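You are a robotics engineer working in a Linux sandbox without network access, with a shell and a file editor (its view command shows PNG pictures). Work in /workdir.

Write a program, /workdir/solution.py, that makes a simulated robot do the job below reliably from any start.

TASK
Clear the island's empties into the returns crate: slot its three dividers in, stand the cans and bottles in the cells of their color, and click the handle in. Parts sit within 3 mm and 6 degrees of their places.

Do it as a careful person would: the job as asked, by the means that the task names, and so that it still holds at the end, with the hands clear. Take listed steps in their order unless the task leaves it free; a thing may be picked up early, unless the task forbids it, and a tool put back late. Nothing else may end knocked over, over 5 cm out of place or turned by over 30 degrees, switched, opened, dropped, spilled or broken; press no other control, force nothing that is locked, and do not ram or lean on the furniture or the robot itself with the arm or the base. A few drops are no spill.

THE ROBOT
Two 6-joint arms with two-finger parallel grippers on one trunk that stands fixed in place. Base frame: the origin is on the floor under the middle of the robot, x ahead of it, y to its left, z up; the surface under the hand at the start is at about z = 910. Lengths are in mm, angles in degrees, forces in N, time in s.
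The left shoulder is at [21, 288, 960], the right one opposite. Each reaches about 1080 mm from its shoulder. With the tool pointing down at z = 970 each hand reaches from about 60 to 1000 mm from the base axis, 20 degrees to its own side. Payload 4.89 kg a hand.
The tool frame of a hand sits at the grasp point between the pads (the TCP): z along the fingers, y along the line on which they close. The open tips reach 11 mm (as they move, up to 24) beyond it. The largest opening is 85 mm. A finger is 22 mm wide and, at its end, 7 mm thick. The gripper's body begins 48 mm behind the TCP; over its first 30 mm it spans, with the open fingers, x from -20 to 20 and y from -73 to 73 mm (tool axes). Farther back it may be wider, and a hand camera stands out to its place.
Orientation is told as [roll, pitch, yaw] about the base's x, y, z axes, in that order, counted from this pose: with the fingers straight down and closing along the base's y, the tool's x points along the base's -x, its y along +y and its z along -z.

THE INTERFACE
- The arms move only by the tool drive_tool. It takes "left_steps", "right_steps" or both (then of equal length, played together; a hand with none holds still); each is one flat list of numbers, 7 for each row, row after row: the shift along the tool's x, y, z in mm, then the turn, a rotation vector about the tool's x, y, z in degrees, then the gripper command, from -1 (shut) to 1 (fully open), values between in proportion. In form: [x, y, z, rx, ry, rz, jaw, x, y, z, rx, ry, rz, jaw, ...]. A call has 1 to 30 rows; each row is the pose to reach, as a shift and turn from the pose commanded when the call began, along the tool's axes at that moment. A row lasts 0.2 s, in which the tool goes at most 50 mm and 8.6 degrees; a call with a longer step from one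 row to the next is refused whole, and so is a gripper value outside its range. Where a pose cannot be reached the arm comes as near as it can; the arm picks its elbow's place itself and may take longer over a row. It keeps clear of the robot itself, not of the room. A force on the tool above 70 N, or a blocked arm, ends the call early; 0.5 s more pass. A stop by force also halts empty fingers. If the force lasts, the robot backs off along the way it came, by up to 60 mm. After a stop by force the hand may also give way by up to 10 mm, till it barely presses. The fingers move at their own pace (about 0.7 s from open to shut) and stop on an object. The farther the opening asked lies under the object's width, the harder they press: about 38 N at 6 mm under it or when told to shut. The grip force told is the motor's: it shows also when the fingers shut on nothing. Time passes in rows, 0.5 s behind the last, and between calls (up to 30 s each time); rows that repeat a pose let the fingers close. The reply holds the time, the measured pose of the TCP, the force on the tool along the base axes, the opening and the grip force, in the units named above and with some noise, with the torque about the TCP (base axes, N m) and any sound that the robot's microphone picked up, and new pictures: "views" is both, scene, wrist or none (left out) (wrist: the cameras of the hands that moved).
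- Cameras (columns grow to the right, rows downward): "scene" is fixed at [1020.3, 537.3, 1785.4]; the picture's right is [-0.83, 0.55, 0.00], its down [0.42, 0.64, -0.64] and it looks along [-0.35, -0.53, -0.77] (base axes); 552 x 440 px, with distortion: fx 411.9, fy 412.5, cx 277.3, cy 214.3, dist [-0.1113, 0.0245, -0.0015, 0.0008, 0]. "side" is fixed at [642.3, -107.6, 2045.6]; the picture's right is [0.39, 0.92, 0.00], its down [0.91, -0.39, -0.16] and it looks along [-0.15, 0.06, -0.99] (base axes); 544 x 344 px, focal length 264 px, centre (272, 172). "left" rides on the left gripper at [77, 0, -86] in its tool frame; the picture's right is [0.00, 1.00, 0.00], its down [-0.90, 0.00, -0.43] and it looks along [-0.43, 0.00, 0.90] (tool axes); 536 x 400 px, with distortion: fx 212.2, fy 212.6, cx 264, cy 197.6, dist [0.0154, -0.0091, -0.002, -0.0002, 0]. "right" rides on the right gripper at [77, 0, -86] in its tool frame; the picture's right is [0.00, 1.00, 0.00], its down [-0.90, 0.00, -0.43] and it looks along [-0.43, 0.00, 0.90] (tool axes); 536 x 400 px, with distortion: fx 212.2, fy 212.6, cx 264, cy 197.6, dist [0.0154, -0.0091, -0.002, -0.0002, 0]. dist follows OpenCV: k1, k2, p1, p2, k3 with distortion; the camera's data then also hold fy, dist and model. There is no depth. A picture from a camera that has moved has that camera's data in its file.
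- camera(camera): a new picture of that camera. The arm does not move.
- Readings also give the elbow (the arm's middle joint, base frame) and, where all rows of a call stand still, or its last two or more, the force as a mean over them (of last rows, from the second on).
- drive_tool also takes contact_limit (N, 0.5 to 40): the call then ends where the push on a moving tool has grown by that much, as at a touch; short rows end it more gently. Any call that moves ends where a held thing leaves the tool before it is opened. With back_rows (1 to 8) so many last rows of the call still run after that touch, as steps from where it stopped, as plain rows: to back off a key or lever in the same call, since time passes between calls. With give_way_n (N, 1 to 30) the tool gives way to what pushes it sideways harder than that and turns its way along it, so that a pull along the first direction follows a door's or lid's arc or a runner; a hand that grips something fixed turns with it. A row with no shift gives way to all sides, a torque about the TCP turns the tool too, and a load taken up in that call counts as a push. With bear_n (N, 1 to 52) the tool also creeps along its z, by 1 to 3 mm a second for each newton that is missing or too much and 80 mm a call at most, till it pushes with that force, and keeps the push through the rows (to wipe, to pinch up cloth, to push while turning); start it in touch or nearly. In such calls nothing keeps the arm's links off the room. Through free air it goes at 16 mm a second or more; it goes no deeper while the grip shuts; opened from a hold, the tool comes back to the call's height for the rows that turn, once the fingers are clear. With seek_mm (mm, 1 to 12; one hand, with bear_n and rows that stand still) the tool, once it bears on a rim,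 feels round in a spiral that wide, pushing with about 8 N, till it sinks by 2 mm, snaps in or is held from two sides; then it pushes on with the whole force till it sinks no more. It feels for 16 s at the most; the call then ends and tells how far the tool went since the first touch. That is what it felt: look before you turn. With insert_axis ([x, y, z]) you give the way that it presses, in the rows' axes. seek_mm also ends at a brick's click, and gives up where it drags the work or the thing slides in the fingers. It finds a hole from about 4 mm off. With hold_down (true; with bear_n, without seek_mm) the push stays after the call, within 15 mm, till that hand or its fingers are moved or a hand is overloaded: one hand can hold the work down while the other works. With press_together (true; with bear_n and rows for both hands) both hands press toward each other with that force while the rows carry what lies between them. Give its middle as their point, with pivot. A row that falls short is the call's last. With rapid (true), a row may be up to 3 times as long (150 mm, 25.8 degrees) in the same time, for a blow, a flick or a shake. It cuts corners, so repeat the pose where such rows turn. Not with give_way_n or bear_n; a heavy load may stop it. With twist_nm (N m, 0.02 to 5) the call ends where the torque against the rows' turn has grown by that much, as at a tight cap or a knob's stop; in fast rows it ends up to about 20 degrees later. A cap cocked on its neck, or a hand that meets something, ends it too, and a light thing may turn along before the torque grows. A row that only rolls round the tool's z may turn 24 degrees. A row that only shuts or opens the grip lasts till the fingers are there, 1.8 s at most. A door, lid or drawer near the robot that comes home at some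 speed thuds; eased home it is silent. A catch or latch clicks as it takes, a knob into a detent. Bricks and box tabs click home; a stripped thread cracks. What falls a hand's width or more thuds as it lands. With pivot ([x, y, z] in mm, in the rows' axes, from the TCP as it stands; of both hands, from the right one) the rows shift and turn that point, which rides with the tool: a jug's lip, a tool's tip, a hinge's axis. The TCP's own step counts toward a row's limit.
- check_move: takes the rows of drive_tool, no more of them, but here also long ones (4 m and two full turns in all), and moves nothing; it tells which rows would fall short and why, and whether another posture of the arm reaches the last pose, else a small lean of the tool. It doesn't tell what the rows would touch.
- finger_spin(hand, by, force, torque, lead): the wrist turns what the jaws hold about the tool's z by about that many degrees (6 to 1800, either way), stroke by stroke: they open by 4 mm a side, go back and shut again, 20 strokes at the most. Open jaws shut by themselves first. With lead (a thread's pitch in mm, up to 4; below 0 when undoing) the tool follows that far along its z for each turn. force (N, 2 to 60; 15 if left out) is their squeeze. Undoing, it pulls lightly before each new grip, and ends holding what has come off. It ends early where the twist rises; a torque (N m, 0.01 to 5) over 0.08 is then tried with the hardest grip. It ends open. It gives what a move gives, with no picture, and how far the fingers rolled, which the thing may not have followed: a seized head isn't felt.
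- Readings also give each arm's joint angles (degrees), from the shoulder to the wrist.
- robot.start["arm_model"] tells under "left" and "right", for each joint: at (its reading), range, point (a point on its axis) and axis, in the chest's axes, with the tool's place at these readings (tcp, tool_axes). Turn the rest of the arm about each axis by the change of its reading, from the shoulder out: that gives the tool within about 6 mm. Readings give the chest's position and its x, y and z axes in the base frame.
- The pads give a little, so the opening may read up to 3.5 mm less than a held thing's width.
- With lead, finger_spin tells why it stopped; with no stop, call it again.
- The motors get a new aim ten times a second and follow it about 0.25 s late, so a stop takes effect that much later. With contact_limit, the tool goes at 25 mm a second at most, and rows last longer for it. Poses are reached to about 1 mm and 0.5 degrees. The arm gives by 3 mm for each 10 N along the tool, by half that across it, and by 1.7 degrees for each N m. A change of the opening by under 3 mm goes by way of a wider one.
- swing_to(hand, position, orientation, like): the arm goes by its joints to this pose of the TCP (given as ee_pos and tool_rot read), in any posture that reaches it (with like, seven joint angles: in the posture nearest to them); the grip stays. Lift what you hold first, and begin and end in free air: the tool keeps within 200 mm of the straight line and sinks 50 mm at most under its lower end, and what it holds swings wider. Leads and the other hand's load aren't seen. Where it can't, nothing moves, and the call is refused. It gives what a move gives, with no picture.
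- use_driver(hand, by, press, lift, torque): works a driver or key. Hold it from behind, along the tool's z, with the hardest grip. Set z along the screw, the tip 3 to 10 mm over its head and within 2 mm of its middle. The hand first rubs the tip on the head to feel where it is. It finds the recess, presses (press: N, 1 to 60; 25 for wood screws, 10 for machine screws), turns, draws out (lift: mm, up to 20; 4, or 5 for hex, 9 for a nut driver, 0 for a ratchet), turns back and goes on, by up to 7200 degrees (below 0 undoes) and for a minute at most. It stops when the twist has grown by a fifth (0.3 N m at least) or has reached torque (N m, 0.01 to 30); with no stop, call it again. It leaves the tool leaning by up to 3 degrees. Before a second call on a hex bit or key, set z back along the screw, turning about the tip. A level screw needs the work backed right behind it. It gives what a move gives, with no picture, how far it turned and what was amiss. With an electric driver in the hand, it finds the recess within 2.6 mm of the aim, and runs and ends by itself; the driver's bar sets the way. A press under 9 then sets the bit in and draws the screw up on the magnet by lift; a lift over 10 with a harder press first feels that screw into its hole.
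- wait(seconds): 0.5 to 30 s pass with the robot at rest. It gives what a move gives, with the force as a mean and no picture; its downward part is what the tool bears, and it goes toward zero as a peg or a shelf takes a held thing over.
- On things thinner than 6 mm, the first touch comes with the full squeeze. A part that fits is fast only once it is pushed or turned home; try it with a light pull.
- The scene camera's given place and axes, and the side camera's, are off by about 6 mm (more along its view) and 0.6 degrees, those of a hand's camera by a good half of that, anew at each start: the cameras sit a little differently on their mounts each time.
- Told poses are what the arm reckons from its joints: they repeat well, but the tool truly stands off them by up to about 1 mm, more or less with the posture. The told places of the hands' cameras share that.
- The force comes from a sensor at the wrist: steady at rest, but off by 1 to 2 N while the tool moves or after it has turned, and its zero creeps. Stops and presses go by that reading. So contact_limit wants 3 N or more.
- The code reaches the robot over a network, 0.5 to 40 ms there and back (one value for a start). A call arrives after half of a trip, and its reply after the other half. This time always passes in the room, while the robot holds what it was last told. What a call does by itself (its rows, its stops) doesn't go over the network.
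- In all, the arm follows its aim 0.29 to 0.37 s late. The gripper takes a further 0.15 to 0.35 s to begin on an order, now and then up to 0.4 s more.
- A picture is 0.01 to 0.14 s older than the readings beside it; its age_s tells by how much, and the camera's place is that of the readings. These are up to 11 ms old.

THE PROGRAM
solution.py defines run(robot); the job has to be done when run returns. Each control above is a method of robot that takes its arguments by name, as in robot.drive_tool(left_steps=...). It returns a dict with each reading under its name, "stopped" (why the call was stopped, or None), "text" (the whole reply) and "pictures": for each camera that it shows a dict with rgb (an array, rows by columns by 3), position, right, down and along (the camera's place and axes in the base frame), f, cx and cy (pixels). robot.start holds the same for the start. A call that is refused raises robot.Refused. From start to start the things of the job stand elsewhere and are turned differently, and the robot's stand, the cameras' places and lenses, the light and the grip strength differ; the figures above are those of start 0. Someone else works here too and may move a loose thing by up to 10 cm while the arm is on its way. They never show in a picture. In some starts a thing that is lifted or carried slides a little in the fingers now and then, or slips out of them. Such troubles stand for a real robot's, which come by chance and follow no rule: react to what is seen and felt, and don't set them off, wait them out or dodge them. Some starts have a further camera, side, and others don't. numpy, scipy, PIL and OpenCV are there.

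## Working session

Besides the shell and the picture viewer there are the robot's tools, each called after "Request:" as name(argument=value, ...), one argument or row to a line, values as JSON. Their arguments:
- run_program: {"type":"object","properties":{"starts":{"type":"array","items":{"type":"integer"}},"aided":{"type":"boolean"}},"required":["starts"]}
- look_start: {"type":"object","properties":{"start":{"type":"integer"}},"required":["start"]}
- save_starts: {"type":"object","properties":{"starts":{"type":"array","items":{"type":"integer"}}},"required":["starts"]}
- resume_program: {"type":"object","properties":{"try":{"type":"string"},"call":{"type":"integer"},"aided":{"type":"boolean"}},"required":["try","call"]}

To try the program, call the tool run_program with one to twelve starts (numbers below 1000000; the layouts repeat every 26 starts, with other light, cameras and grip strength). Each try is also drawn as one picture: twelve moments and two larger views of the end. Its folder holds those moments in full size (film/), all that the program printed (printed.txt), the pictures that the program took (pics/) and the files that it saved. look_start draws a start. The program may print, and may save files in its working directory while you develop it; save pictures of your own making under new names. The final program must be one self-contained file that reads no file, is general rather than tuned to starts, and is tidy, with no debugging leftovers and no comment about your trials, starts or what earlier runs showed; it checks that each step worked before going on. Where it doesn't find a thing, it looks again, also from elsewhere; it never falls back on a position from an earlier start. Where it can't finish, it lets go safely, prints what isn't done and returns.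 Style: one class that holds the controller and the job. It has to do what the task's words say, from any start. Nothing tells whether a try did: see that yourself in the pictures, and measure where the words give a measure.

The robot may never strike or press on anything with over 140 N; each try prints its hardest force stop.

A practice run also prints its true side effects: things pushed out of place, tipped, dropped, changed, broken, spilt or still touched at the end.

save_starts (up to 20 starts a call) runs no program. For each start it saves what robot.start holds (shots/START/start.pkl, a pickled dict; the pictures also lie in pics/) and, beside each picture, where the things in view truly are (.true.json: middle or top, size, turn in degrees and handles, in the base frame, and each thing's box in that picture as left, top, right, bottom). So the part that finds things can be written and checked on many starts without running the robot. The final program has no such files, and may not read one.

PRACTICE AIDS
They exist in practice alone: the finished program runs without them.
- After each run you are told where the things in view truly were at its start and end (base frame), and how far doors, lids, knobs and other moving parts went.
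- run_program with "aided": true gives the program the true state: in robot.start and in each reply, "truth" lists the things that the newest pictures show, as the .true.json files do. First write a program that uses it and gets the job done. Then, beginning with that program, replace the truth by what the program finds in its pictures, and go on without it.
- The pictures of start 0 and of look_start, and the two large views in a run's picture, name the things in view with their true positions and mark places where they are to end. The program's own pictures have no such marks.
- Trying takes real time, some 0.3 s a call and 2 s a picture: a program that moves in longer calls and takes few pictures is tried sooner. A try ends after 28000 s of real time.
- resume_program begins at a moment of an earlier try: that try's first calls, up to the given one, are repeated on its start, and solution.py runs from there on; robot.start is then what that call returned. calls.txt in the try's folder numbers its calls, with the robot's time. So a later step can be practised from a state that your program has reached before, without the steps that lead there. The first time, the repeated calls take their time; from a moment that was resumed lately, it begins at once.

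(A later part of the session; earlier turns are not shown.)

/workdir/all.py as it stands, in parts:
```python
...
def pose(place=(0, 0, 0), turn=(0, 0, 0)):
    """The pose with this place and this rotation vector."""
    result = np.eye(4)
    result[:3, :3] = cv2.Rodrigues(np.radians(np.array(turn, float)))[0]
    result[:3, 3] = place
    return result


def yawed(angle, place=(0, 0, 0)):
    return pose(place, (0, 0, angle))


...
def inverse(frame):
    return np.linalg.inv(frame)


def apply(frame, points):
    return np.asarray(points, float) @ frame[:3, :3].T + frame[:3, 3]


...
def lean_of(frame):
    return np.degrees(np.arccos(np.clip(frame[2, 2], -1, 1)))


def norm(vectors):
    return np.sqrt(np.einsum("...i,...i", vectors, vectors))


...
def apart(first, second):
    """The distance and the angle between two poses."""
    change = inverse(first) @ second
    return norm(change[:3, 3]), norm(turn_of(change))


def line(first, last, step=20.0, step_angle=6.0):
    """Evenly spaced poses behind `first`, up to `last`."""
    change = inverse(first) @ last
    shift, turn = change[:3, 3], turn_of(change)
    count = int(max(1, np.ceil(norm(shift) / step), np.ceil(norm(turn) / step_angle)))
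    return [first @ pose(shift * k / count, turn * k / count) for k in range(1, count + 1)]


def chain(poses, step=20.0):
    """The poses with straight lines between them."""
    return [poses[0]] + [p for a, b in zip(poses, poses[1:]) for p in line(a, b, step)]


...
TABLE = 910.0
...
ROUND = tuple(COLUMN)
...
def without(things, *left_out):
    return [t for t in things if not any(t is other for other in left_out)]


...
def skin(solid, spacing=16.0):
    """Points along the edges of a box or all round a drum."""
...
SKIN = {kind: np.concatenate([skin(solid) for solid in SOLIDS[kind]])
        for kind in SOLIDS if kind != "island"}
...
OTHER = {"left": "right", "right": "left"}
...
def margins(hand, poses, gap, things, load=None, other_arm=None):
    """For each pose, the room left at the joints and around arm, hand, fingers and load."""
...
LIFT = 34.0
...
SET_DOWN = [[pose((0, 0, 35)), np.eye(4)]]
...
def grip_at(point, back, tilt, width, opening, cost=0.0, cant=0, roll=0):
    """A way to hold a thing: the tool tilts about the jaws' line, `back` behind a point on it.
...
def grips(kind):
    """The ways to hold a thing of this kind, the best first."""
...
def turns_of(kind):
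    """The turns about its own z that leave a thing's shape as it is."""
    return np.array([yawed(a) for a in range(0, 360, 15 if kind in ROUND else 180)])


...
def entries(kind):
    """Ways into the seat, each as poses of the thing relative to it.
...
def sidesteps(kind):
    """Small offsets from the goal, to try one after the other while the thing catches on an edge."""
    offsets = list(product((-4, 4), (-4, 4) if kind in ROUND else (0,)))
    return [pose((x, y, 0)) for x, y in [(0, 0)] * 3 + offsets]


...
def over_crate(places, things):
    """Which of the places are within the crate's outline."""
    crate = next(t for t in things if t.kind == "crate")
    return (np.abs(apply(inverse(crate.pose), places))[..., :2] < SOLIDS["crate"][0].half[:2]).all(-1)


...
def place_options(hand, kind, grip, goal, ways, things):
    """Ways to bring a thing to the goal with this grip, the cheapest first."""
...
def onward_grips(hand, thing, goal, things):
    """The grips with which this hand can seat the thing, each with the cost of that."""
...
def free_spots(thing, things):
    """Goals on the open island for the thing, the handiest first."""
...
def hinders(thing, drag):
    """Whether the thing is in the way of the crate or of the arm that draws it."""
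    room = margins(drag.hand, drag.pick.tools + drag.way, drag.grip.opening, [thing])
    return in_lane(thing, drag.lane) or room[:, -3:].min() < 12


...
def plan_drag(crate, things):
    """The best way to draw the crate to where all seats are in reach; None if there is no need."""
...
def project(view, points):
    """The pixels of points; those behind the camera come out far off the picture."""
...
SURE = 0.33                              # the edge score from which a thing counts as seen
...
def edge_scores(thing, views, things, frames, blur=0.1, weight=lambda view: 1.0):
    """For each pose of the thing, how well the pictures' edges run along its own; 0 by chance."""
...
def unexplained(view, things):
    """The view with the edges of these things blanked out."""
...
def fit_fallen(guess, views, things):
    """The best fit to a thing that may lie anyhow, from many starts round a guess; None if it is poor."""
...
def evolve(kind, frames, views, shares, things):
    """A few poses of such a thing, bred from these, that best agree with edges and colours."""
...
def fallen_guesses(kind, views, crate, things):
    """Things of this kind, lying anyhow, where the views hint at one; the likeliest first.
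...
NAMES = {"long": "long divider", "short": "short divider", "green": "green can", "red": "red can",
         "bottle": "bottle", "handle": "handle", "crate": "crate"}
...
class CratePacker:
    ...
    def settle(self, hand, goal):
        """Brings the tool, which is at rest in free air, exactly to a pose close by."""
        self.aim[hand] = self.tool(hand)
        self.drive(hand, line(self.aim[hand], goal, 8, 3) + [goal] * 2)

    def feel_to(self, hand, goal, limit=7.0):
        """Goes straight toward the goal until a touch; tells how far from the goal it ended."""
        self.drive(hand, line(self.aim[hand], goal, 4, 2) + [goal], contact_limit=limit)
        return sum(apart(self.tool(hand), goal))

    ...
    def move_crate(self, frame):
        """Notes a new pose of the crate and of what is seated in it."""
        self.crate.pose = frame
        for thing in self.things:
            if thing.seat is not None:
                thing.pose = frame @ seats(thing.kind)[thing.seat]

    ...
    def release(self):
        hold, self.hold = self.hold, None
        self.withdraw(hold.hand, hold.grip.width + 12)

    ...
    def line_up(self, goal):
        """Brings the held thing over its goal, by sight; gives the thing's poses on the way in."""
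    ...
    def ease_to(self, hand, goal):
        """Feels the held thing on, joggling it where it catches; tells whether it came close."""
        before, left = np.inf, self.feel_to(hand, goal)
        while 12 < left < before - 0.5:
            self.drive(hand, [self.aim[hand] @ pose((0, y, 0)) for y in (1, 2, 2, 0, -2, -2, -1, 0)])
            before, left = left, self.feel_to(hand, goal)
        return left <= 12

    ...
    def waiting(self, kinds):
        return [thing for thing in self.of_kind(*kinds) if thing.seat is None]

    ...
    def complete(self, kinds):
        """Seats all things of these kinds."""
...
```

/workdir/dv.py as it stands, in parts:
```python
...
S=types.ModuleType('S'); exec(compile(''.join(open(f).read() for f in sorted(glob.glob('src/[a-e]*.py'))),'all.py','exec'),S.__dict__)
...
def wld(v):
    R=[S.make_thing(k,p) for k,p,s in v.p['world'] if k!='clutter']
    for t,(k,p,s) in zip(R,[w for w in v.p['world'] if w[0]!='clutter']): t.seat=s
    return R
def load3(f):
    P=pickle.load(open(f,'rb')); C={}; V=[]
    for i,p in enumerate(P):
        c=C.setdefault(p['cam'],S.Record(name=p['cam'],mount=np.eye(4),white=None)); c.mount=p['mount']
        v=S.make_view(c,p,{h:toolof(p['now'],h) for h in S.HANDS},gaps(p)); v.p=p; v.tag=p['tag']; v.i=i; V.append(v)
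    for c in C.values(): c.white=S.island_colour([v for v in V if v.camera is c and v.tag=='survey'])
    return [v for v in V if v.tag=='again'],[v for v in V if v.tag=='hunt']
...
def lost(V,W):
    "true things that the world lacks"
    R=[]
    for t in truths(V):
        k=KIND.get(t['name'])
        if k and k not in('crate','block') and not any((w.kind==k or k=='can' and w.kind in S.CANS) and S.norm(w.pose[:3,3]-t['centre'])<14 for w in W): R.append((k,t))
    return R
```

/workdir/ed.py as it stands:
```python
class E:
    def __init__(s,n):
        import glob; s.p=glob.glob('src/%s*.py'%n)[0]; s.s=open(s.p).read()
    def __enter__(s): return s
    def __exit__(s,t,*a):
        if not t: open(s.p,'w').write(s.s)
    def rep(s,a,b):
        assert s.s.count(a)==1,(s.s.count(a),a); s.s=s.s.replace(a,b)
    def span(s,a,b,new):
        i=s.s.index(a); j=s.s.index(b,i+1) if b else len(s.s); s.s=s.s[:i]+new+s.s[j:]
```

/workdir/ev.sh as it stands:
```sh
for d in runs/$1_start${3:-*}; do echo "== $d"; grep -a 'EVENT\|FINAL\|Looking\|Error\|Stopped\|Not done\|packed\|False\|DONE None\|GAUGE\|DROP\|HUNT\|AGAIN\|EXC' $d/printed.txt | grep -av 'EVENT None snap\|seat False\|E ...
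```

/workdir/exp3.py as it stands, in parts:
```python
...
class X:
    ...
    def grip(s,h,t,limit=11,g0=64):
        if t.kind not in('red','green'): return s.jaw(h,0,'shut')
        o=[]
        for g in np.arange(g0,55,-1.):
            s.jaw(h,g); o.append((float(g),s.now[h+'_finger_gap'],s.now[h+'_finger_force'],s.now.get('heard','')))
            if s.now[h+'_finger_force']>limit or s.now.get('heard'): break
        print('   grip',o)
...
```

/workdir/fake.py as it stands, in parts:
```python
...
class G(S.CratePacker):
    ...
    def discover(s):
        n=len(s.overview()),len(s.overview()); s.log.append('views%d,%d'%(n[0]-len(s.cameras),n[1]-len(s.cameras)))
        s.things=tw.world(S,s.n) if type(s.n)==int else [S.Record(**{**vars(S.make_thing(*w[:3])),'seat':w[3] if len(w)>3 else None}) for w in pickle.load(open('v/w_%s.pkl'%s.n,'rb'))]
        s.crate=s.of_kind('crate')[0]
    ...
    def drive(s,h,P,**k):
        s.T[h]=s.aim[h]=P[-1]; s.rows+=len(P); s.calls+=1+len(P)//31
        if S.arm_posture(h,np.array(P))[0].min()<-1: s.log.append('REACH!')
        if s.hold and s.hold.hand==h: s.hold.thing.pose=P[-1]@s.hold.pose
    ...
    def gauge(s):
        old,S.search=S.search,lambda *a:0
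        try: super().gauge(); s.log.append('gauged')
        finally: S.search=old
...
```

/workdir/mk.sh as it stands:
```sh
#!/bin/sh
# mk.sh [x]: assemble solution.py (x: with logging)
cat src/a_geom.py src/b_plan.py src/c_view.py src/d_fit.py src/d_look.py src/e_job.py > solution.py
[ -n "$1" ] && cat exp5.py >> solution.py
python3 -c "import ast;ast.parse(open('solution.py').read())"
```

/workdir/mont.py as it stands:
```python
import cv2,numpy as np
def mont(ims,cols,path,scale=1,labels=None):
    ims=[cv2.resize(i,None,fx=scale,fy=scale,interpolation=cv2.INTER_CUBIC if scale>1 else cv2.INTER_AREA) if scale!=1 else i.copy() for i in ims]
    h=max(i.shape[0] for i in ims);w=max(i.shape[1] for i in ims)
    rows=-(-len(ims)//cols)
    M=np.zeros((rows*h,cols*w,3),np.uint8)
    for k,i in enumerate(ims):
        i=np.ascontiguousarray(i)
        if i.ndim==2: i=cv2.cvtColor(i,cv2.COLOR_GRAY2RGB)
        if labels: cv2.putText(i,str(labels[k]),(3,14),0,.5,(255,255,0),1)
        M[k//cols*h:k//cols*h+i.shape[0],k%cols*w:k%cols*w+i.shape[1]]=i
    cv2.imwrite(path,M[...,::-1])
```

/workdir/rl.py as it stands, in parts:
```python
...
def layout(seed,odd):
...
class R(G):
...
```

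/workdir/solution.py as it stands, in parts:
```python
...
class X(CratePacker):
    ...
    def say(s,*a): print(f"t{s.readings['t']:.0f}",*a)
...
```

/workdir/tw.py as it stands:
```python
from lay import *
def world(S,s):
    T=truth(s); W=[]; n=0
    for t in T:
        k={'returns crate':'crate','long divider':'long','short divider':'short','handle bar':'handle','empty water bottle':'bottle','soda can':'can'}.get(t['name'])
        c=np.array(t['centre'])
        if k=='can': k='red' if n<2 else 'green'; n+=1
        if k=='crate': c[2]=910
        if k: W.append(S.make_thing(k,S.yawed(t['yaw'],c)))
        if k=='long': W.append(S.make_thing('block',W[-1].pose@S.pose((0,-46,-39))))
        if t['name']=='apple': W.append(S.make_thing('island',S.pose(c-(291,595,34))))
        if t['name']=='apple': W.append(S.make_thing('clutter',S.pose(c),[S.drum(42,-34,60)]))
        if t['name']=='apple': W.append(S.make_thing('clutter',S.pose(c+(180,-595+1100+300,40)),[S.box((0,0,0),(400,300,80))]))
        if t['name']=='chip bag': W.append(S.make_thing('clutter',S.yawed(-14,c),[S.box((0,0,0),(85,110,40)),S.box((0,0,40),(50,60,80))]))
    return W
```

```bash
cd /workdir && python3 - <<'E'
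import sys; sys.path.insert(0,'.')
from ed import E
with E('b') as e:
    e.rep('''SET_DOWN = [[pose((0, 0, 35)), np.eye(4)]]
''','')
    e.rep('''def entries(kind):
    """Ways into the seat, each as poses of the thing relative to it.
''','''def entries(kind, goal):
    """Ways into the goal, each as poses of the thing relative to it.
''')
    e.rep('''    if kind in ROUND:
        return [[pose((0, 0, 80)), np.eye(4)]]
''','''    if kind in ROUND or goal.seat is None:
        return [[pose((0, 0, LIFT if goal.seat is None else 80)), np.eye(4)]]
''')
    e.rep('''def place_options(hand, kind, grip, goal, ways, things):''','''def place_options(hand, kind, grip, goal, things):''')
    e.rep('''    for way in ways:
        tools = goal.pose''','''    for way in entries(kind, goal):
        tools = goal.pose''')
    e.rep('''    ways = SET_DOWN if goal.seat is None else entries(thing.kind)
''','')
    e.rep("place_options(hand, thing.kind, grip, goal, ways, others)","place_options(hand, thing.kind, grip, goal, others)")
    e.rep("place_options(hand, thing.kind, grip, goal, entries(thing.kind), others)","place_options(hand, thing.kind, grip, goal, others)")
    e.rep("place_options(hand, kind, grip, goal, entries(kind), fixed)","place_options(hand, kind, grip, goal, fixed)")
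    e.rep('''"""The grips with which this hand can seat the thing, each with the cost of that."""''','''"""The grips with which this hand can bring the thing to the goal, each with the cost of that."""''')
    e.rep('''    for heading, lean in product(range(0, 360, 15), ((-45, 0), (45, 0), (0, -25), (0, 0), (0, 25))):
''','''    leans = [(-45, 0), (45, 0)] + [(0, pitch) for pitch in range(-125, 126, 25)]
    for heading, lean in product(range(0, 360, 15), leans):
''')
with E('e') as e:
    e.rep('''        ways = SET_DOWN if goal.seat is None else entries(thing.kind)
''','')
    e.rep("place_options(hand, thing.kind, grip, goal, ways, without(self.things, thing))","place_options(hand, thing.kind, grip, goal, without(self.things, thing))")
    e.span('    def ease_to(','    def click_in(','''    def ease_to(self, hand, goal):
        """Feels the held thing on, joggling it where it catches; tells whether it came close."""
        for swing in (2, -3):
            if self.feel_to(hand, goal) <= 12:
                return True
            pressed = line(self.aim[hand], goal, 1)[0]
            self.drive(hand, [pressed @ pose((0, swing * k, 0)) for k in (0.5, 1, 1, 0, -1, -1, -0.5, 0)])
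        return self.feel_to(hand, goal) <= 12

    def put(self, goal):
        """Brings the held thing to its goal, feels it in and lets go."""
        hand, thing, mute = self.hold.hand, self.hold.thing, 0
        clicks = thing.kind == "handle" and goal.seat is not None
        for sidestep in sidesteps(thing.kind):
            tools = list(self.line_up(goal) @ sidestep @ inverse(self.hold.pose))
            self.settle(hand, tools[0])
            passed = list(takewhile(partial(self.ease_to, hand), tools[1:]))
            if len(passed) == len(tools) - 1:
                if not clicks or self.click_in(hand):
                    self.release()
                    thing.pose, thing.fallen = goal.pose, False
                    return
                mute += 1
            self.drive(hand, chain([self.aim[hand]] + tools[:-1][len(passed)::-1], 8))
            if mute == 3:
                self.turn_over()
                break
            self.gauge()
        raise RuntimeError(f"the {NAMES[thing.kind]} doesn't go in")

    def turn_over(self):
        """Has the other hand lay the held handle down on its other face: only one way up clicks."""
        hold = self.hold
        for spot in free_spots(hold.thing, self.things):
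            if onward := onward_grips(OTHER[hold.hand], hold.thing, spot, self.things):
                hold.pose, hold.home = hold.pose @ OVER, hold.home @ OVER
                self.hand_over(onward)
                self.put(spot)
                return

''')
    e.rep('''        plan.thing.pose, plan.thing.fallen = plan.goal.pose, False
''','')
with E('a') as e:
    e.rep('''DOWN = np.diag([-1.0, 1.0, -1.0, 1.0])
''','''DOWN = np.diag([-1.0, 1.0, -1.0, 1.0])   # a tool that points down
OVER = np.diag([1.0, -1.0, -1.0, 1.0])   # half a turn about a thing's length
''')
with E('d_l') as e:
    e.rep('''        frames = [best.pose @ pose(nudge[:3], nudge[3:]) @ pose(turn=(flip, 0, 0))
                  for nudge, flip in zip(scale * random.normal(0, spread, (16, 6)), cycle((0, 180)))]
''','''        frames = [best.pose @ pose(nudge[:3], nudge[3:]) @ flip
                  for nudge, flip in zip(scale * random.normal(0, spread, (16, 6)), cycle((np.eye(4), OVER)))]
''')
    e.rep('''        best.pose = best.pose @ pose(turn=(180 * (lean_of(best.pose) > 90), 0, 0))
''','''        best.pose = min(best.pose, best.pose @ OVER, key=lean_of)
''')
E
cat > n6.py <<'E'
# turning the handle over
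from fake import *
class T(G):
    mute=3
    def click_in(s,h): s.mute-=1; return s.mute<0
    def hand_over(s,o):
        h=s.hold; super().hand_over(o); s.log.append('HAND %s tilt %.0f x %.0f toolz %.2f %.2f'%(s.hold.hand,np.degrees(np.arcsin(s.hold.grip.pose[0,2])),s.hold.grip.pose[0,3],s.T['left'][2,2],s.T['right'][2,2]))
for n in eval(sys.argv[1]):
    t0=time.time(); f=T(n); f.discover(); S.print=lambda *a:f.log.append(a[0]); c=S.Counter()
    for t in f.things:
        if t.kind in S.DIVIDERS+S.ROUND: t.seat=c[t.kind]; c[t.kind]+=1
    f.move_crate(f.crate.pose if n!=19 else S.yawed(117,(850,217,910))); f.complete(('handle',))
    print(n,' '.join(f.log[1:]),'cpu %.0fs'%(time.time()-t0),flush=True)
E
python3 n6.py '[6,1,9,22,19]'
```

```text
6 han:r-40(15) gauged gauged gauged HAND left tilt -20 x -33 toolz -0.57 -0.42 Looking again: the handle doesn't go in. RECOVER han:l-20(13) cpu 7s
1 han:r-30(13) gauged gauged gauged HAND left tilt -30 x -30 toolz -0.34 -0.64 Looking again: the handle doesn't go in. RECOVER han:l-20(13) cpu 8s
9 han:r-30(13) gauged gauged gauged HAND left tilt -40 x -27 toolz -0.50 -0.64 Looking again: the handle doesn't go in. RECOVER han:r-30(13) cpu 10s
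22 han:r-30(15) gauged gauged gauged HAND left tilt -10 x -37 toolz -0.42 -0.26 Looking again: the handle doesn't go in. RECOVER han:r-30(14) cpu 11s
19 han:r-40(35)->[ 630. -120.] han:l-20(13) gauged gauged gauged HAND right tilt -30 x -30 toolz -0.50 -0.34 Looking again: the handle doesn't go in. RECOVER han:l-20(13) cpu 16s
```

```bash
cd /workdir && python3 - <<'E'
import sys; sys.path.insert(0,'.')
from ed import E
with E('d_l') as e:
    e.rep('''    The crate is full of lookalike edges, so the places in it only compete with one another.
''','''    Lookalikes mustn't crowd it out, so the guesses come from the crate and from places well apart.
''')
    e.rep('''    inside, bare = over_crate(pool[:, :3, 3], things), [unexplained(view, things) for view in views]
    groups = [evolve(kind, frames, bare, shares, things) for frames in (pool[inside], pool[~inside])]
''','''    searched, bare = over_crate(pool[:, :3, 3], things), [unexplained(view, things) for view in views]
    groups = [evolve(kind, pool[searched], bare, shares, things)]
    for _ in range(3):
        groups.append(evolve(kind, pool[~searched], bare, shares, things))
        searched |= (cdist(pool[:, :2, 3], groups[-1][:1, :2, 3]) < 75).any(1)
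''')
    e.rep('''    return best if edge_scores(best, bare, things, best.pose[None])[0] > 1.3 * SURE else None
''','''    sunk = apply(best.pose, SKIN[kind])[:, 2].min() < TABLE - 9
    return None if sunk or edge_scores(best, bare, things, best.pose[None])[0] < 1.3 * SURE else best
''')
E
cat > m4.py <<'E'
from dv import *
for n in sys.argv[2:][int(sys.argv[1])::2]:
    n,*kk=n.split(':'); A,H=load3('eps/%s.pkl'%n); W=wld(H[0]); L=lost(A,W)
    for k in dict.fromkeys(k for k,t in L):
        T=[t for q,t in L if q==k]
        if k=='can': k=[c for c in S.CANS if sum(w.kind==c for w in W)<2][0]
        t0=time.time(); G=S.fallen_guesses(k,A,W[1],W); o=''; t1=time.time()-t0
        for g in G:
            t=min(T,key=lambda t:S.norm(t['centre']-g.pose[:3,3])); d=S.norm(t['centre']-g.pose[:3,3])
            o+=' | d%3.0f l%3.0f %.2f'%(d,S.lean_of(g.pose),g.cost)
            C=max((H[i:i+3] for i in range(0,len(H),3)),key=lambda C:-max(S.norm(S.project(v,g.pose[None,:3,3])[0]-(264,130)) for v in C))
            if kk and max(S.norm(S.project(v,g.pose[None,:3,3])[0]-(264,130)) for v in C)<90:
                g=S.fit_fallen(g,C,W); o+=' -> d%.1f l%3.0f'%(S.norm(t['centre']-g.pose[:3,3]),S.lean_of(g.pose)) if g else ' -> no'
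        print(n.ljust(12),k,'%.0fs'%t1,'t%3d'%T[0]['tilt'],o,flush=True)
E
sleep 400; cat o0.txt o1.txt | wc -l; grep -h -v 'is packed' o0.txt o1.txt
```

```text
16
007 crate [1062.  224.] 81 red:l+0(0)->[450. -30.] RECOVER RECOVER RECOVER Stopped: a long divider isn't to be found or to be reached. Not done: long divider, short divider, green can, red can, bottle, handle. cpu 17s
```

```bash
cd /workdir && python3 m4.py 0 016_101_038:f x 016_101_066:f x 016_101_083:f
```

```text
016_101_038  red 84s t 90  | d  2 l 89 -0.44 | d286 l  3 -0.28 -> no | d294 l163 -0.26 -> no
016_101_066  red 81s t 90  | d 18 l113 -0.31 | d287 l161 -0.29 -> no | d288 l  3 -0.26 -> no
016_101_083  red 86s t 90  | d  3 l 89 -0.46 | d  3 l 89 -0.46 | d287 l  2 -0.28 -> no
```

```bash
cd /workdir && cat > n7.py <<'E'
from rl import *
def draw(W,name='v/a.png',extra=()):
    im=np.full((600,800,3),255,'u1'); px=lambda p:(int((700-p[1])*.6),int((1250-p[0])*.6))
    col=dict(red=(0,0,255),green=(0,160,0),bottle=(255,0,0))
    for t in W:
        if t.kind=='island': continue
        for s in t.solids:
            if s.shape!='relief':
                for p in S.apply(t.pose,S.skin(s,8)): cv2.circle(im,px(p),1,col.get(t.kind,(0,0,0)),-1)
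    for p in extra: cv2.circle(im,px(p),1,(200,0,200),-1)
    return im
if __name__=='__main__':
  ims=[]
  for n in eval(sys.argv[1]):
    f=R(0); f.W=layout(n,n%4>1); f.discover(); d=S.plan_drag(f.crate,f.things)
    print(n,d and (d.hand,d.cost,d.packing,d.grip.pose[:3,3],d.lane[-1][:2,3],[(t.kind,t.pose[:2,3]) for t in f.waiting(S.LOOSE) if S.hinders(t,d)]))
    ims.append(draw(f.things,extra=S.apply(d.lane[-1],S.SKIN['crate']) if d else ()))
  cv2.imwrite('v/a.png',np.hstack(ims))
E
python3 n7.py '[7]'
```

```text
7 None
```

View /workdir/v/a.png

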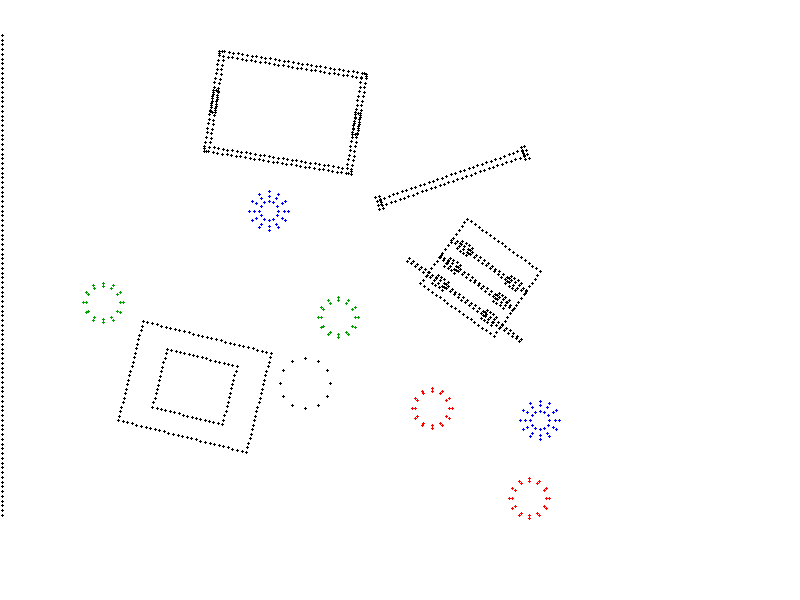

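```bash
cd /workdir && cat > n8.py <<'E'
from rl import *
for n in eval(sys.argv[1]):
    f=R(0); f.W=layout(n,n%4>1); f.discover(); c=f.crate; loose=f.waiting(S.LOOSE); fixed=S.without(f.things,c,*loose)
    for g in S.grips('crate'):
      for h in S.HANDS:
        for turn in S.turns_of('crate'):
            t=c.pose@turn@g.pose; m=S.margins(h,[t@S.APPROACH,t],g.opening,fixed+[c]).min(0)
            if m.min()>-25: print(h,g.pose[:3,3],round(np.degrees(np.arccos(-g.pose[2,2]))),m)
E
python3 n8.py '[7]'; grep -h -v 'is packed' o0.txt o1.txt
```

```text
left [120.  10.  97.] 55 [ 58.  -0. 177.]
left [-120.   10.   97.] 55 [ 46. -24. 212.]
left [120. -10.  97.] 55 [ 46. 510. 212. 326. -20.  22.  18.]
left [-120.  -10.   97.] 55 [ 58. 485. 177. 324.  -3.  22.  18.]
left [120.  11.  94.] 70 [ 72. -10. 169.]
007 crate [1062.  224.] 81 red:l+0(0)->[450. -30.] RECOVER RECOVER RECOVER Stopped: a long divider isn't to be found or to be reached. Not done: long divider, short divider, green can, red can, bottle, handle. cpu 17s
```

```bash
cd /workdir && python3 - <<'E'
import sys; sys.path.insert(0,'.')
from ed import E
with E('b') as e:
    e.rep('''        found = [grip_at((0, y, 90), 12, tilt, 8, 44) for y in (-120, 120) for tilt in (-70, -55, 55, 70)]
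''','''        found = [grip_at((0, 120, z), 12, tilt, 8, 44, z / 30)
                 for z in (90, 130) for tilt in (-65, -50, 50, 65)]
        found += [grip_at((0, -120, z), 12, tilt, 8, 44, z / 30) for z in (90, 130) for tilt in (-65, -50)]
''')
    e.span('''        found = [grip_at((0, 120, z)''','''        for grip in found:               # by''','''        found = [grip_at((0, y, z), 12, tilt, 8, 44, z / 30)
                 for y in (-120, 120) for z in (90, 130) for tilt in (-70, -60, -50)]
''')
E
python3 n8.py '[7]'; python3 n7.py '[7]'; sleep 420;  cat o0.txt o1.txt | wc -l; grep -h -v 'is packed' o0.txt o1.txt
```

```text
left [120.   9.  98.] 50 [ 48.   2. 180. 336.   6.  -7.  18.]
left [-120.    9.   98.] 50 [ 36. -24. 212.]
left [120.   9. 138.] 50 [ 40.   2. 180. 341.  29.  18.  18.]
left [-120.    9.  138.] 50 [ 28. -24. 212.]
left [120.  10.  96.] 60 [ 65.  -3. 174.]
left [-120.   10.   96.] 60 [ 53. -24. 211.]
left [120.  10. 136.] 60 [ 60.  -3. 174.]
left [-120.   10.  136.] 60 [ 48. -24. 211.]
left [120.  11.  94.] 70 [ 72. -10. 169.]
left [120.  11. 134.] 70 [ 69. -10. 169.]
7 None
30
007 crate [1062.  224.] 81 red:l+0(0)->[450. -30.] RECOVER RECOVER RECOVER Stopped: a long divider isn't to be found or to be reached. Not done: long divider, short divider, green can, red can, bottle, handle. cpu 17s
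```

```bash
cd /workdir && sed -i 's/for z in (90, 130) for tilt in (-70, -60, -50)\]/for z in (90, 130) for tilt in (-65, -50, 50, 65)]/' src/b_plan.py && python3 n8.py '[7]'; python3 n7.py '[7]'; cat o0.txt o1.txt | sort | cut -c1-260 | awk 'NR%4==3||NR%4==0'
```

```text
left [120.   9.  98.] 50 [ 48.   2. 180. 336.   6.  -7.  18.]
left [-120.    9.   98.] 50 [ 36. -24. 212.]
left [120.   9. 138.] 50 [ 40.   2. 180. 341.  29.  18.  18.]
left [-120.    9.  138.] 50 [ 28. -24. 212.]
left [120.  -9.  98.] 50 [ 36. 510. 212. 333. -10.  14.  18.]
left [-120.   -9.   98.] 50 [ 48. 482. 180. 336.   6.  14.  18.]
left [120.  11.  95.] 65 [ 70.  -7. 171.]
left [-120.   11.   95.] 65 [ 57. -25. 211.]
left [120.  -9. 138.] 50 [ 28. 510. 212. 334.  14.  17.  18.]
left [-120.   -9.  138.] 50 [ 40. 482. 180. 341.  29.  17.  18.]
left [120.  11. 135.] 65 [ 66.  -7. 171.]
left [-120.   11.  135.] 65 [ 53. -25. 211.]
left [-120.  -11.   95.] 65 [ 70. 491. 171. 299. -22.  28.  18.]
left [120. -11. 135.] 65 [ 53. 511. 211. 307. -20.  29.  18.]
left [-120.  -11.  135.] 65 [ 66. 491. 171. 305.  -3.  29.  18.]
7 ('left', np.float64(72.02513196592494), np.float64(11.557838275258622), array([120.,  -9., 138.]), array([822., 184.]), [('green', array([721., 136.])), ('bottle', array([898., 251.])), ('handle', array([953., -54.]))])
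002 crate [895. 129.] 33 cra:l+0(39)->[-90. -65.] lon:r-20(26) sho:r-20(28) sho:r-10(13) gre:l-15(3) gre:l+0(3) red:l-30(23) red:l+30(29) bot:l-30(7) bot:l-15(2) han:r-40(16) The crate is packed. cpu 86s
003 crate [827.  77.] -150 gre:l+0(0)->[690. 420.] cra:l+0(27)->[ -3. -57.] lon:r+0(13) sho:r-10(17) sho:r-10(13) gre:l-15(3) gre:l-15(3) red:r+30(15) red:l+30(29) bot:r-15(2) bot:r+15(5) han:r-20(14) The crate is packed. cpu 71s
006 crate [807. 125.] 135 lon:l-20(36) sho:r-10(21) sho:r-10(16) gre:l-15(3) gre:l-30(10) red:l+30(18) red:l+15(30) bot:l-15(2) bot:l-15(2) han:r-40(35)->[ 630. -150.] han:l-20(13) The crate is packed. cpu 47s
007 crate [1062.  224.] 81 red:l+0(0)->[450. -30.] RECOVER RECOVER RECOVER Stopped: a long divider isn't to be found or to be reached. Not done: long divider, short divider, green can, red can, bottle, handle. cpu 17s
010 crate [819. 280.] 54 lon:l-10(12) sho:l-10(19) sho:l-10(17) gre:l+15(5) gre:l+0(4) red:l+15(15) red:l+30(29) bot:l-30(7) bot:l-30(5) han:l-20(12) The crate is packed. cpu 92s
011 crate [801.  53.] 10 lon:l-10(13) sho:l-10(20) sho:r-10(14) gre:l-15(3) gre:l+15(4) red:l+0(28) red:r+0(39)->[ 450. -150.] red:l+15(29) bot:r-45(7) bot:l-30(4) han:r+30(17) The crate is packed. cpu 99s
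014 crate [762. 265.] -50 lon:l-10(13) sho:l+0(17) sho:l-10(13) gre:l+0(2) gre:l-45(26)->[780. 540.] gre:l-30(14) red:l+15(17) red:l+30(29) bot:l-30(5) bot:l-15(2) han:l-10(13) The crate is packed. cpu 87s
015 crate [1039.  172.] 16 gre:l+0(0)->[450. 150.] han:l-20c-2(33)->[ 600. -330.] cra:l+0(110)->[-192.    1.] lon:r-20(49) sho:r-10(19) sho:r-10(16) gre:l-15(3) gre:l-15(3) red:l-15(20) red:l+15(30) bot:l-45(7) bot:r+45(20) han:l+30(16) The crate is packed. cp
018 crate [1012.   65.] 30 bot:l+0(0)->[420.   0.] bot:l+0(0)->[420. 480.] red:l+0(1)->[600. -90.] cra:l-30(90)->[-168.  -37.] lon:r-20(30) sho:r-30(34) sho:r-10(13) gre:l-30(7) gre:l-15(7) red:l-30(30) red:l+30(29) bot:l-30(11) bot:l-30(4) han:r-40(16) The cr
019 crate [1020.  114.] 22 red:l+0(0)->[540. -30.] gre:l+0(0)->[750. 510.] gre:l+0(0)->[390. 120.] red:l+15(3)->[ 540. -210.] cra:l+0(64)->[-198.  105.] lon:l-10(14) sho:l-10(20) sho:r-10(13) gre:l+0(2) gre:l+0(2) red:l-15(18) red:l+15(29) bot:l-30(3) bot:l-30
022 crate [817.  42.] -125 lon:r-10(25) bot:l+0(76)->[750. 270.] sho:r-30(66) sho:r-10(13) gre:l+15(7) gre:l-15(3) red:l-30(30) red:l+15(29) bot:l-30(10) bot:l-30(4) han:r-30(13) The crate is packed. cpu 117s
023 crate [841. 146.] 41 lon:l-10(23) sho:l-10(23) sho:l-10(18) gre:l-30(7) gre:r-45(16) red:l-15(31) red:l+30(29) bot:l-45(10) bot:l-30(5) han:r+40(24) The crate is packed. cpu 92s
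026 crate [877.  89.] -103 cra:l+0(37)->[-30.  20.] lon:l-20(25) shoH:r+0(53) gauged sho:r-20(15) gre:l-15(3) gre:l-30(5) red:l-30(23) red:l+30(31) bot:l-30(8) bot:l-15(2) han:r-40(19) The crate is packed. cpu 106s
027 crate [749. 146.] 116 lon:l+0(13) sho:l+0(17) sho:l+0(14) gre:l+0(2) gre:l-30(6) red:l+30(16) red:r+30(29) bot:l+0(1) bot:l+0(1) han:l-10(14) The crate is packed. cpu 91s
```

```bash
cd /workdir && sleep 560; cat o0.txt o1.txt | wc -l; grep -h -v 'is packed' o0.txt o1.txt
```

```text
44
007 crate [1062.  224.] 81 red:l+0(0)->[450. -30.] RECOVER RECOVER RECOVER Stopped: a long divider isn't to be found or to be reached. Not done: long divider, short divider, green can, red can, bottle, handle. cpu 17s
039 crate [962.  97.] 110 han:r-20c-2(30)->[ 570. -330.] gre:l-15(1)->[420. 450.] RECOVER RECOVER RECOVER Stopped: a long divider isn't to be found or to be reached. Not done: long divider, short divider, green can, red can, bottle, handle. cpu 46s
```

```bash
cd /workdir && cat > exp7.py <<'E'
# practice only: forces the post grip and one needless turning over of the handle
_g=grips
def grips(k): return [g for g in _g(k) if k!='crate' or g.pose[2,3]>120]
class Z(X):
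    flip=True
    def put(s,g):
        if s.hold.thing.kind=='handle' and g.seat is not None and s.flip:
            s.flip=False; s.line_up(g); s.say('FLIP'); s.turn_over(); raise RuntimeError('flipped')
        super().put(g)
X=Z
MOST_TRIES=12
E
./mk.sh x; cat exp7.py >> solution.py; sleep 200; cat o0.txt o1.txt | wc -l; grep -h -v 'is packed' o0.txt o1.txt
```

```text
47
007 crate [1062.  224.] 81 red:l+0(0)->[450. -30.] RECOVER RECOVER RECOVER Stopped: a long divider isn't to be found or to be reached. Not done: long divider, short divider, green can, red can, bottle, handle. cpu 17s
039 crate [962.  97.] 110 han:r-20c-2(30)->[ 570. -330.] gre:l-15(1)->[420. 450.] RECOVER RECOVER RECOVER Stopped: a long divider isn't to be found or to be reached. Not done: long divider, short divider, green can, red can, bottle, handle. cpu 46s
```

Request:
run_program(
  starts=[175,6,201,21],
  aided=true,
)

```text
start 175: the program ran to its end; ended at 1538 s after 526 calls; force stops 0; side effects: none; picture: runs/019_start175/film.png
truly, at the start (base frame, mm): returns crate middle [1061.0, 258.0, 1018.0], turned 137.0 degrees; long divider middle [782.0, -90.0, 949.0], turned 73.0 degrees; short divider middle [849.0, -110.0, 949.0], turned 73.0 degrees; short divider middle [816.0, -100.0, 949.0], turned 73.0 degrees; soda can middle [759.0, 404.0, 971.0], turned 83.0 degrees; soda can middle [733.0, 282.0, 971.0], turned -73.0 degrees; soda can middle [592.0, 79.0, 971.0], turned 58.0 degrees; soda can middle [851.0, 513.0, 971.0], turned 128.0 degrees; empty water bottle middle [743.0, 88.0, 1010.0], turned 149.0 degrees; empty water bottle middle [399.0, 127.0, 1010.0], turned -8.0 degrees; handle bar middle [880.0, -119.0, 927.0], turned 73.0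 degrees; bottle cap middle [399.0, 127.0, 1108.0], turned -8.0 degrees; apple middle [611.0, 241.0, 944.0], turned 120.0 degrees; bottle cap middle [743.0, 88.0, 1108.0], turned 149.0 degrees; chip bag middle [605.0, 425.0, 945.0]
truly, at the end (base frame, mm): returns crate middle [860.0, 184.0, 1018.0], turned 109.0 degrees; long divider middle [860.0, 184.0, 950.0], turned 109.0 degrees; short divider middle [847.0, 221.0, 950.0], turned 19.0 degrees; short divider middle [873.0, 146.0, 950.0], turned 19.0 degrees; soda can middle [848.0, 96.0, 980.0], turned 102.0 degrees; soda can middle [923.0, 122.0, 980.0], turned -128.0 degrees; soda can middle [897.0, 197.0, 980.0], turned -108.0 degrees; soda can middle [822.0, 170.0, 980.0], turned 54.0 degrees; empty water bottle middle [872.0, 271.0, 1019.0], turned -162.0 degrees; empty water bottle middle [798.0, 245.0, 1019.0], turned -139.0 degrees; handle bar middle [860.0, 184.0, 1116.0], turned -71.0 degrees
truly, parts that move: cutlery drawer slides from 0 (shut) to 400 (open) mm: 0 at the start, 0 to 0 on the way, 0 at the end; tongs arm turns from 0 (shut) to 8 (open) degrees: -0 at the start, -0 to -0 on the way, -0 at the end

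start 6: the program ran to its end; ended at 1166 s after 370 calls; force stops 0; side effects: none; picture: runs/019_start6/film.png
truly, at the start (base frame, mm): returns crate middle [746.0, 110.0, 1018.0], turned 93.0 degrees; long divider middle [650.0, -168.0, 949.0], turned 54.0 degrees; short divider middle [706.0, -209.0, 949.0], turned 54.0 degrees; short divider middle [678.0, -189.0, 949.0], turned 54.0 degrees; soda can middle [877.0, 310.0, 971.0], turned 81.0 degrees; soda can middle [932.0, 78.0, 971.0], turned -69.0 degrees; soda can middle [403.0, -67.0, 971.0], turned -80.0 degrees; soda can middle [724.0, 331.0, 971.0], turned 165.0 degrees; empty water bottle middle [405.0, 61.0, 1010.0], turned -39.0 degrees; empty water bottle middle [438.0, -177.0, 1010.0], turned 107.0 degrees; handle bar middle [901.0, -177.0, 919.0], turned -134.0 degrees; bottle cap middle [438.0, -177.0, 1108.0], turned 107.0 degrees; bottle cap middle [405.0, 61.0, 1108.0], turned -39.0 degrees; chip bag middle [555.0, 275.0, 945.0]; apple middle [561.0, 92.0, 944.0], turned 120.0 degrees; slotted block middle [687.0, -195.0, 922.0], turned 54.0 degrees
truly, at the end (base frame, mm): returns crate middle [740.0, 114.0, 1018.0], turned 93.0 degrees; long divider middle [740.0, 115.0, 950.0], turned -87.0 degrees; short divider middle [743.0, 75.0, 950.0], turned -177.0 degrees; short divider middle [738.0, 154.0, 950.0], turned -177.0 degrees; soda can middle [705.0, 33.0, 980.0], turned 95.0 degrees; soda can middle [783.0, 37.0, 980.0], turned -124.0 degrees; soda can middle [700.0, 112.0, 980.0], turned -31.0 degrees; soda can middle [780.0, 116.0, 980.0], turned 74.0 degrees; empty water bottle middle [776.0, 193.0, 1019.0], turned 84.0 degrees; empty water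 bottle middle [696.0, 190.0, 1019.0], turned -25.0 degrees; handle bar middle [901.0, -177.0, 919.0], turned -134.0 degrees
truly, parts that move: tongs arm turns from 0 (shut) to 8 (open) degrees: -0 at the start, -0 to -0 on the way, -0 at the end

start 201: the program ran to its end; ended at 2139 s after 561 calls; force stops 0; side effects: crate handle on the floor; picture: runs/019_start201/film.png
truly, at the start (base frame, mm): returns crate middle [1061.0, 258.0, 1018.0], turned 137.0 degrees; long divider middle [782.0, -90.0, 949.0], turned 73.0 degrees; short divider middle [849.0, -110.0, 949.0], turned 73.0 degrees; short divider middle [816.0, -100.0, 949.0], turned 73.0 degrees; soda can middle [759.0, 404.0, 971.0], turned 83.0 degrees; soda can middle [733.0, 282.0, 971.0], turned -73.0 degrees; soda can middle [592.0, 79.0, 971.0], turned 58.0 degrees; soda can middle [851.0, 513.0, 971.0], turned 128.0 degrees; empty water bottle middle [743.0, 88.0, 1010.0], turned 149.0 degrees; empty water bottle middle [399.0, 127.0, 1010.0], turned -8.0 degrees; handle bar middle [880.0, -119.0, 927.0], turned 73.0 degrees; bottle cap middle [399.0, 127.0, 1108.0], turned -8.0 degrees; apple middle [611.0, 241.0, 944.0], turned 120.0 degrees; bottle cap middle [743.0, 88.0, 1108.0], turned 149.0 degrees; chip bag middle [605.0, 425.0, 945.0]
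truly, at the end (base frame, mm): returns crate middle [883.0, 180.0, 1018.0], turned 118.0 degrees; long divider middle [883.0, 179.0, 950.0], turned 118.0 degrees; short divider middle [902.0, 145.0, 950.0], turned 28.0 degrees; short divider middle [865.0, 215.0, 950.0], turned 28.0 degrees; soda can middle [885.0, 91.0, 980.0], turned 172.0 degrees; soda can middle [956.0, 130.0, 980.0], turned -59.0 degrees; soda can middle [917.0, 197.0, 980.0], turned -94.0 degrees; soda can middle [848.0, 162.0, 980.0], turned -126.0 degrees; empty water bottle middle [881.0, 268.0, 1019.0], turned -153.0 degrees; empty water bottle middle [810.0, 229.0, 1019.0], turned 110.0 degrees; handle bar middle [159.0, 331.0, 9.0], turned -100.0 degrees
truly, parts that move: cutlery drawer slides from 0 (shut) to 400 (open) mm: 0 at the start, 0 to 0 on the way, 0 at the end; tongs arm turns from 0 (shut) to 8 (open) degrees: -0 at the start, -0 to -0 on the way, -0 at the end; tongs arm turns from 0 (shut) to 8 (open) degrees: -0 at the start, -0 to -0 on the way, -0 at the end; tongs arm turns from 0 (shut) to 8 (open) degrees: -0 at the start, -0 to -0 on the way, -0 at the end

start 21: the program ran to its end; ended at 1104 s after 394 calls; force stops 0; side effects: none; picture: runs/019_start21/film.png
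truly, at the start (base frame, mm): returns crate middle [637.0, 150.0, 1018.0], turned 88.0 degrees; long divider middle [582.0, -150.0, 949.0], turned 89.0 degrees; short divider middle [652.0, -152.0, 949.0], turned 89.0 degrees; short divider middle [617.0, -151.0, 949.0], turned 89.0 degrees; soda can middle [853.0, 151.0, 971.0], turned 55.0 degrees; soda can middle [738.0, 525.0, 971.0], turned -135.0 degrees; soda can middle [465.0, -4.0, 971.0], turned 38.0 degrees; soda can middle [756.0, 387.0, 971.0], turned -90.0 degrees; empty water bottle middle [353.0, -124.0, 1010.0], turned -123.0 degrees; empty water bottle middle [298.0, 85.0, 1010.0], turned -29.0 degrees; handle bar middle [862.0, -98.0, 919.0], turned 130.0 degrees; bottle cap middle [298.0, 85.0, 1108.0], turned -29.0 degrees; bottle cap middle [353.0, -124.0, 1108.0], turned -123.0 degrees; slotted block middle [629.0, -151.0, 922.0], turned 89.0 degrees; apple middle [461.0, 191.0, 944.0], turned 120.0 degrees; chip bag middle [455.0, 375.0, 945.0]
truly, at the end (base frame, mm): returns crate middle [631.0, 158.0, 1018.0], turned 89.0 degrees; long divider middle [632.0, 159.0, 950.0], turned 89.0 degrees; short divider middle [633.0, 198.0, 950.0], turned -1.0 degrees; short divider middle [631.0, 120.0, 950.0], turned 179.0 degrees; soda can middle [591.0, 81.0, 980.0], turned 23.0 degrees; soda can middle [668.0, 78.0, 980.0], turned 7.0 degrees; soda can middle [672.0, 158.0, 980.0], turned -97.0 degrees; soda can middle [592.0, 159.0, 980.0], turned -166.0 degrees; empty water bottle middle [594.0, 239.0, 1019.0], turned 100.0 degrees; empty water bottle middle [673.0, 237.0, 1019.0], turned -90.0 degrees; handle bar middle [631.0, 158.0, 1116.0], turned 89.0 degrees; bottle cap middle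 [594.0, 239.0, 1117.0], turned 100.0 degrees; bottle cap middle [673.0, 237.0, 1117.0], turned -90.0 degrees
truly, parts that move: tongs arm turns from 0 (shut) to 8 (open) degrees: -0 at the start, -0 to -0 on the way, -0 at the end
```

```bash
cd /workdir; sh ev.sh 019 22; grep -h -v 'is packed' rl_a.txt | cut -c1-40; python3 rl.py 0 '[39,0,7]'
```

```text
== runs/019_start175
t347    l hover EVENT touch None   err [ 0.4 -0.4 38.7] at [ 890.9  167.6 1014.8] F [-0.4, -0.4, -0.1] gap 4.8 19.2
t351    l hover EVENT touch None   err [-0.3  0.8 30.7] at [ 890.2  168.8 1006.8] F [0.0, -0.2, 2.0] gap 4.8 20.1
t355    l hover EVENT touch None   err [-0.9 -0.2 30.8] at [ 889.6  167.8 1006.9] F [-0.2, 0.1, 2.1] gap 4.8 19.4
t373    GAUGE [-3.9 -0.1 -9.7] [-0.  11.8 -0. ] long off [ 0.7 -0.2  0.6] 0.1 tilt 22/21 #26
t386    crate False 0.06 #27 moved 0.0 crate off [ 4.2 10.8 -1. ] -5.7 tilt 0/0 !!!! long off [1.4 0.1 1.5] 0.2 tilt 0/0
t423    l hover EVENT touch None   err [-0.7  0.3 46.2] at [ 877.8  163.1 1028.5] F [0.0, 0.3, 0.9] gap 4.8 19.6
t426    l hover EVENT touch None   err [ 0.4 -0.5 40.1] at [ 878.9  162.3 1022.4] F [1.5, 0.1, -0.2] gap 4.8 19.4
t430    l hover EVENT touch None   err [-0.1 -0.1 39.2] at [ 878.4  162.7 1021.5] F [-0.2, -0.3, -0.2] gap 4.8 19.3
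t448    GAUGE [ 0.4  0.  -0.2] [-0.  -2.7 -0. ] long off [ 1.1  0.6 -0.1] 0.1 tilt 23/22 #35
t1068    GAUGE [-1.1 -0.   0.3] [ 0.   0.1 -0. ] handle off [ 1.2  0.4 -0.2] -0.2 tilt 36/144 !!!! #79
Looking again: flipped.
t1195    click False [0.9, -0.3, 0.7]
t1209    GAUGE [-1.4 -0.1  0.4] [-0.  -0.2  0. ] handle off [ 1.   0.  -0.2] -0.4 tilt 144/36 !!!! #92
t1234    click False [0.0, -0.8, -0.4]
Looking again: the left hand didn't arrive: stopped in row 22 (left hand): the held thing left the tool; the commanded pose is now the measured one.
t1322 HUNT handle 3 ('handle off [-0.8 -0.5  0.3] -0.5 tilt 0/1', array([512.4,  11.3, 918.7]), ['0.64 #102', '0.72 #104', '0.76 #103'])
Looking again: the left hand didn't arrive: stopped in row 8 (left hand): the held thing left the tool; the commanded pose is now the measured one.
t1452 HUNT handle 3 ('handle off [0.9 0.1 0.6] 0.2 tilt 0/2', array([571.4,  61.3, 918.4]), ['0.75 #115', '0.72 #116', '0.69 #114'])
The crate is packed.
FINAL 10 lon0.0 sho0.4 sho0.7 can0.5 can0.1 can0.4 can1.4 bot0.6 bot1.3 han0.0
== runs/019_start201
t133 AGAIN
t1056    GAUGE [ 1.  -0.1  0.9] [ 0.  -0.2 -0. ] handle off [-0.1 -0.3 -1.1] -0.1 tilt 35/145 !!!! #76
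Looking again: the right hand didn't arrive: stopped in row 11 (right hand): the held thing left the tool; the commanded pose is now the measured one.
t1350 HUNT handle 15 False
t1350 AGAIN ('crate', 'handle')
t1598 HUNT handle 12 False
t1634 AGAIN ('crate', 'handle')
t1770 HUNT handle 6 ('', array([818.8, 129.1, 917.1]), ['0.38 #134', '0.61 #135', '0.36 #136'])
t1849 AGAIN ('crate', 'handle')
t2054 HUNT handle 12 ('', array([816.7, 128.9, 918.4]), ['0.50 #160', '0.59 #162', '0.62 #161'])
Stopped: a handle isn't to be found or to be reached.
Not done: handle.
FINAL 9 lon1.0 sho0.3 sho0.8 can1.1 can1.0 can1.9 can0.8 bot0.9 bot1.8
== runs/019_start21
t674    GAUGE [-1.   0.3  0.3] [-0.4  0.1 -0.1] handle off [-0.7 -0.8 -0.5] 0.1 tilt 28/152 !!!! #56
Looking again: flipped.
t794    l hover EVENT touch None   err [-0.1 -0.5  2.7] at [ 631.2  149.  1138.6] F [-1.0, -0.3, 0.7] gap 12.0 23.5
t800    click False [0.5, 0.1, -0.5]
t813    GAUGE [ 1.  -0.1 -8. ] [-0.  -0.6 -0. ] handle off [-0.4  0.7 -1.5] -0.3 tilt 152/28 !!!! #69
t836    click False [-0.8, 1.8, -0.8]
t849    GAUGE [-0.1 -0.   1.2] [-0.  -0.  -0.1] handle off [-0.7  0.8 -1.7] -0.3 tilt 152/28 !!!! #72
t872    click False [0.1, 0.8, -1.3]
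t886    GAUGE [ 0.3 -0.   0. ] [ 0.  -0.2 -0.1] handle off [-1.  -0.2  1.7] 0.1 tilt 151/151 #75
Looking again: the left hand didn't arrive: stopped in row 24 (left hand): the held thing left the tool; the commanded pose is now the measured one.
t974 HUNT handle 3 ('handle off [ 1.   0.3 -0.1] 0.2 tilt 90/89', array([ 441.9, -200. ,  920.7]), ['0.59 #84', '0.65 #85', '0.73 #86'])
t1026    GAUGE [ 1.6 -0.1  0.3] [-6.3 -0.2  0. ] handle off [-1.   0.3 -0.7] 0.4 tilt 110/104 !!!! #89
t1086    l click EVENT touch None   err [-0.5 -0.6  8.1] at [ 631.   151.4 1137. ] F [0.0, 0.2, 1.1] gap 12.0 23.8
The crate is packed.
FINAL 10 lon1.4 sho1.1 sho1.8 can1.8 can0.4 can1.8 can0.5 bot1.1 bot1.2 han0.0
== runs/019_start6
Looking again: the left hand didn't arrive: stopped in row 11 (left hand): the held thing left the tool; the commanded pose is now the measured one.
t606 HUNT red 9 False
t790 AGAIN ('crate', 'green', 'red', 'bottle')
t903 HUNT red 6 ('red off [0.  0.5 5.5] 0.0 tilt 90/88 !!!!', array([857.6, 268.8, 941.4]), ['0.43 #78', '0.23 #79', '0.37 #80'])
t1071    DONE None mis 3.3 red off [2.3 1.  0. ] 0.0 tilt 180/0 !!!!
t1083    near False 0.14 #94 moved 0.0 red off [ 0.  -2.3  0. ] 0.0 tilt 180/0 !!!!
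Looking again: the red can isn't where it was.
t1124    near False 0.21 #104 moved 0.0 red off [-1.2 -2.8  0. ] 0.0 tilt 180/0 !!!!
Looking again: the red can isn't where it was.
Stopped: too many tries with the red can have failed.
Not done: red can, handle.
FINAL 10 lon1.0 sho1.1 sho0.6 can0.5 can0.5 can0.6 can0.6 bot2.0 bot1.1 han386.5
007 crate [1062.  224.] 81 red:l+0(0)->[
039 crate [962.  97.] 110 han:r-20c-2(30
039 crate [962.  97.] 110 han:r-20c-2(30)->[ 570. -330.] gre:l-15(1)->[420. 450.] RECOVER RECOVER RECOVER Stopped: a long divider isn't to be found or to be reached. Not done: long divider, short divider, green can, red can, bottle, handle. cpu 52s
007 crate [1062.  224.] 81 gre:l+0(0)->[450. 150.] bot:l-30(2)->[420. 510.] han:l-20c-2(43)->[ 540. -330.] cra:l+0(72)->[-170.  -35.] lon:l-10(17) sho:r-30(37) sho:r-20(22) gre:l-15(3) gre:l+0(2) red:l+15(20) red:l+30(29) bot:l-15(3) bot:l-15(2) han:l-30(13) The crate is packed. cpu 117s
```

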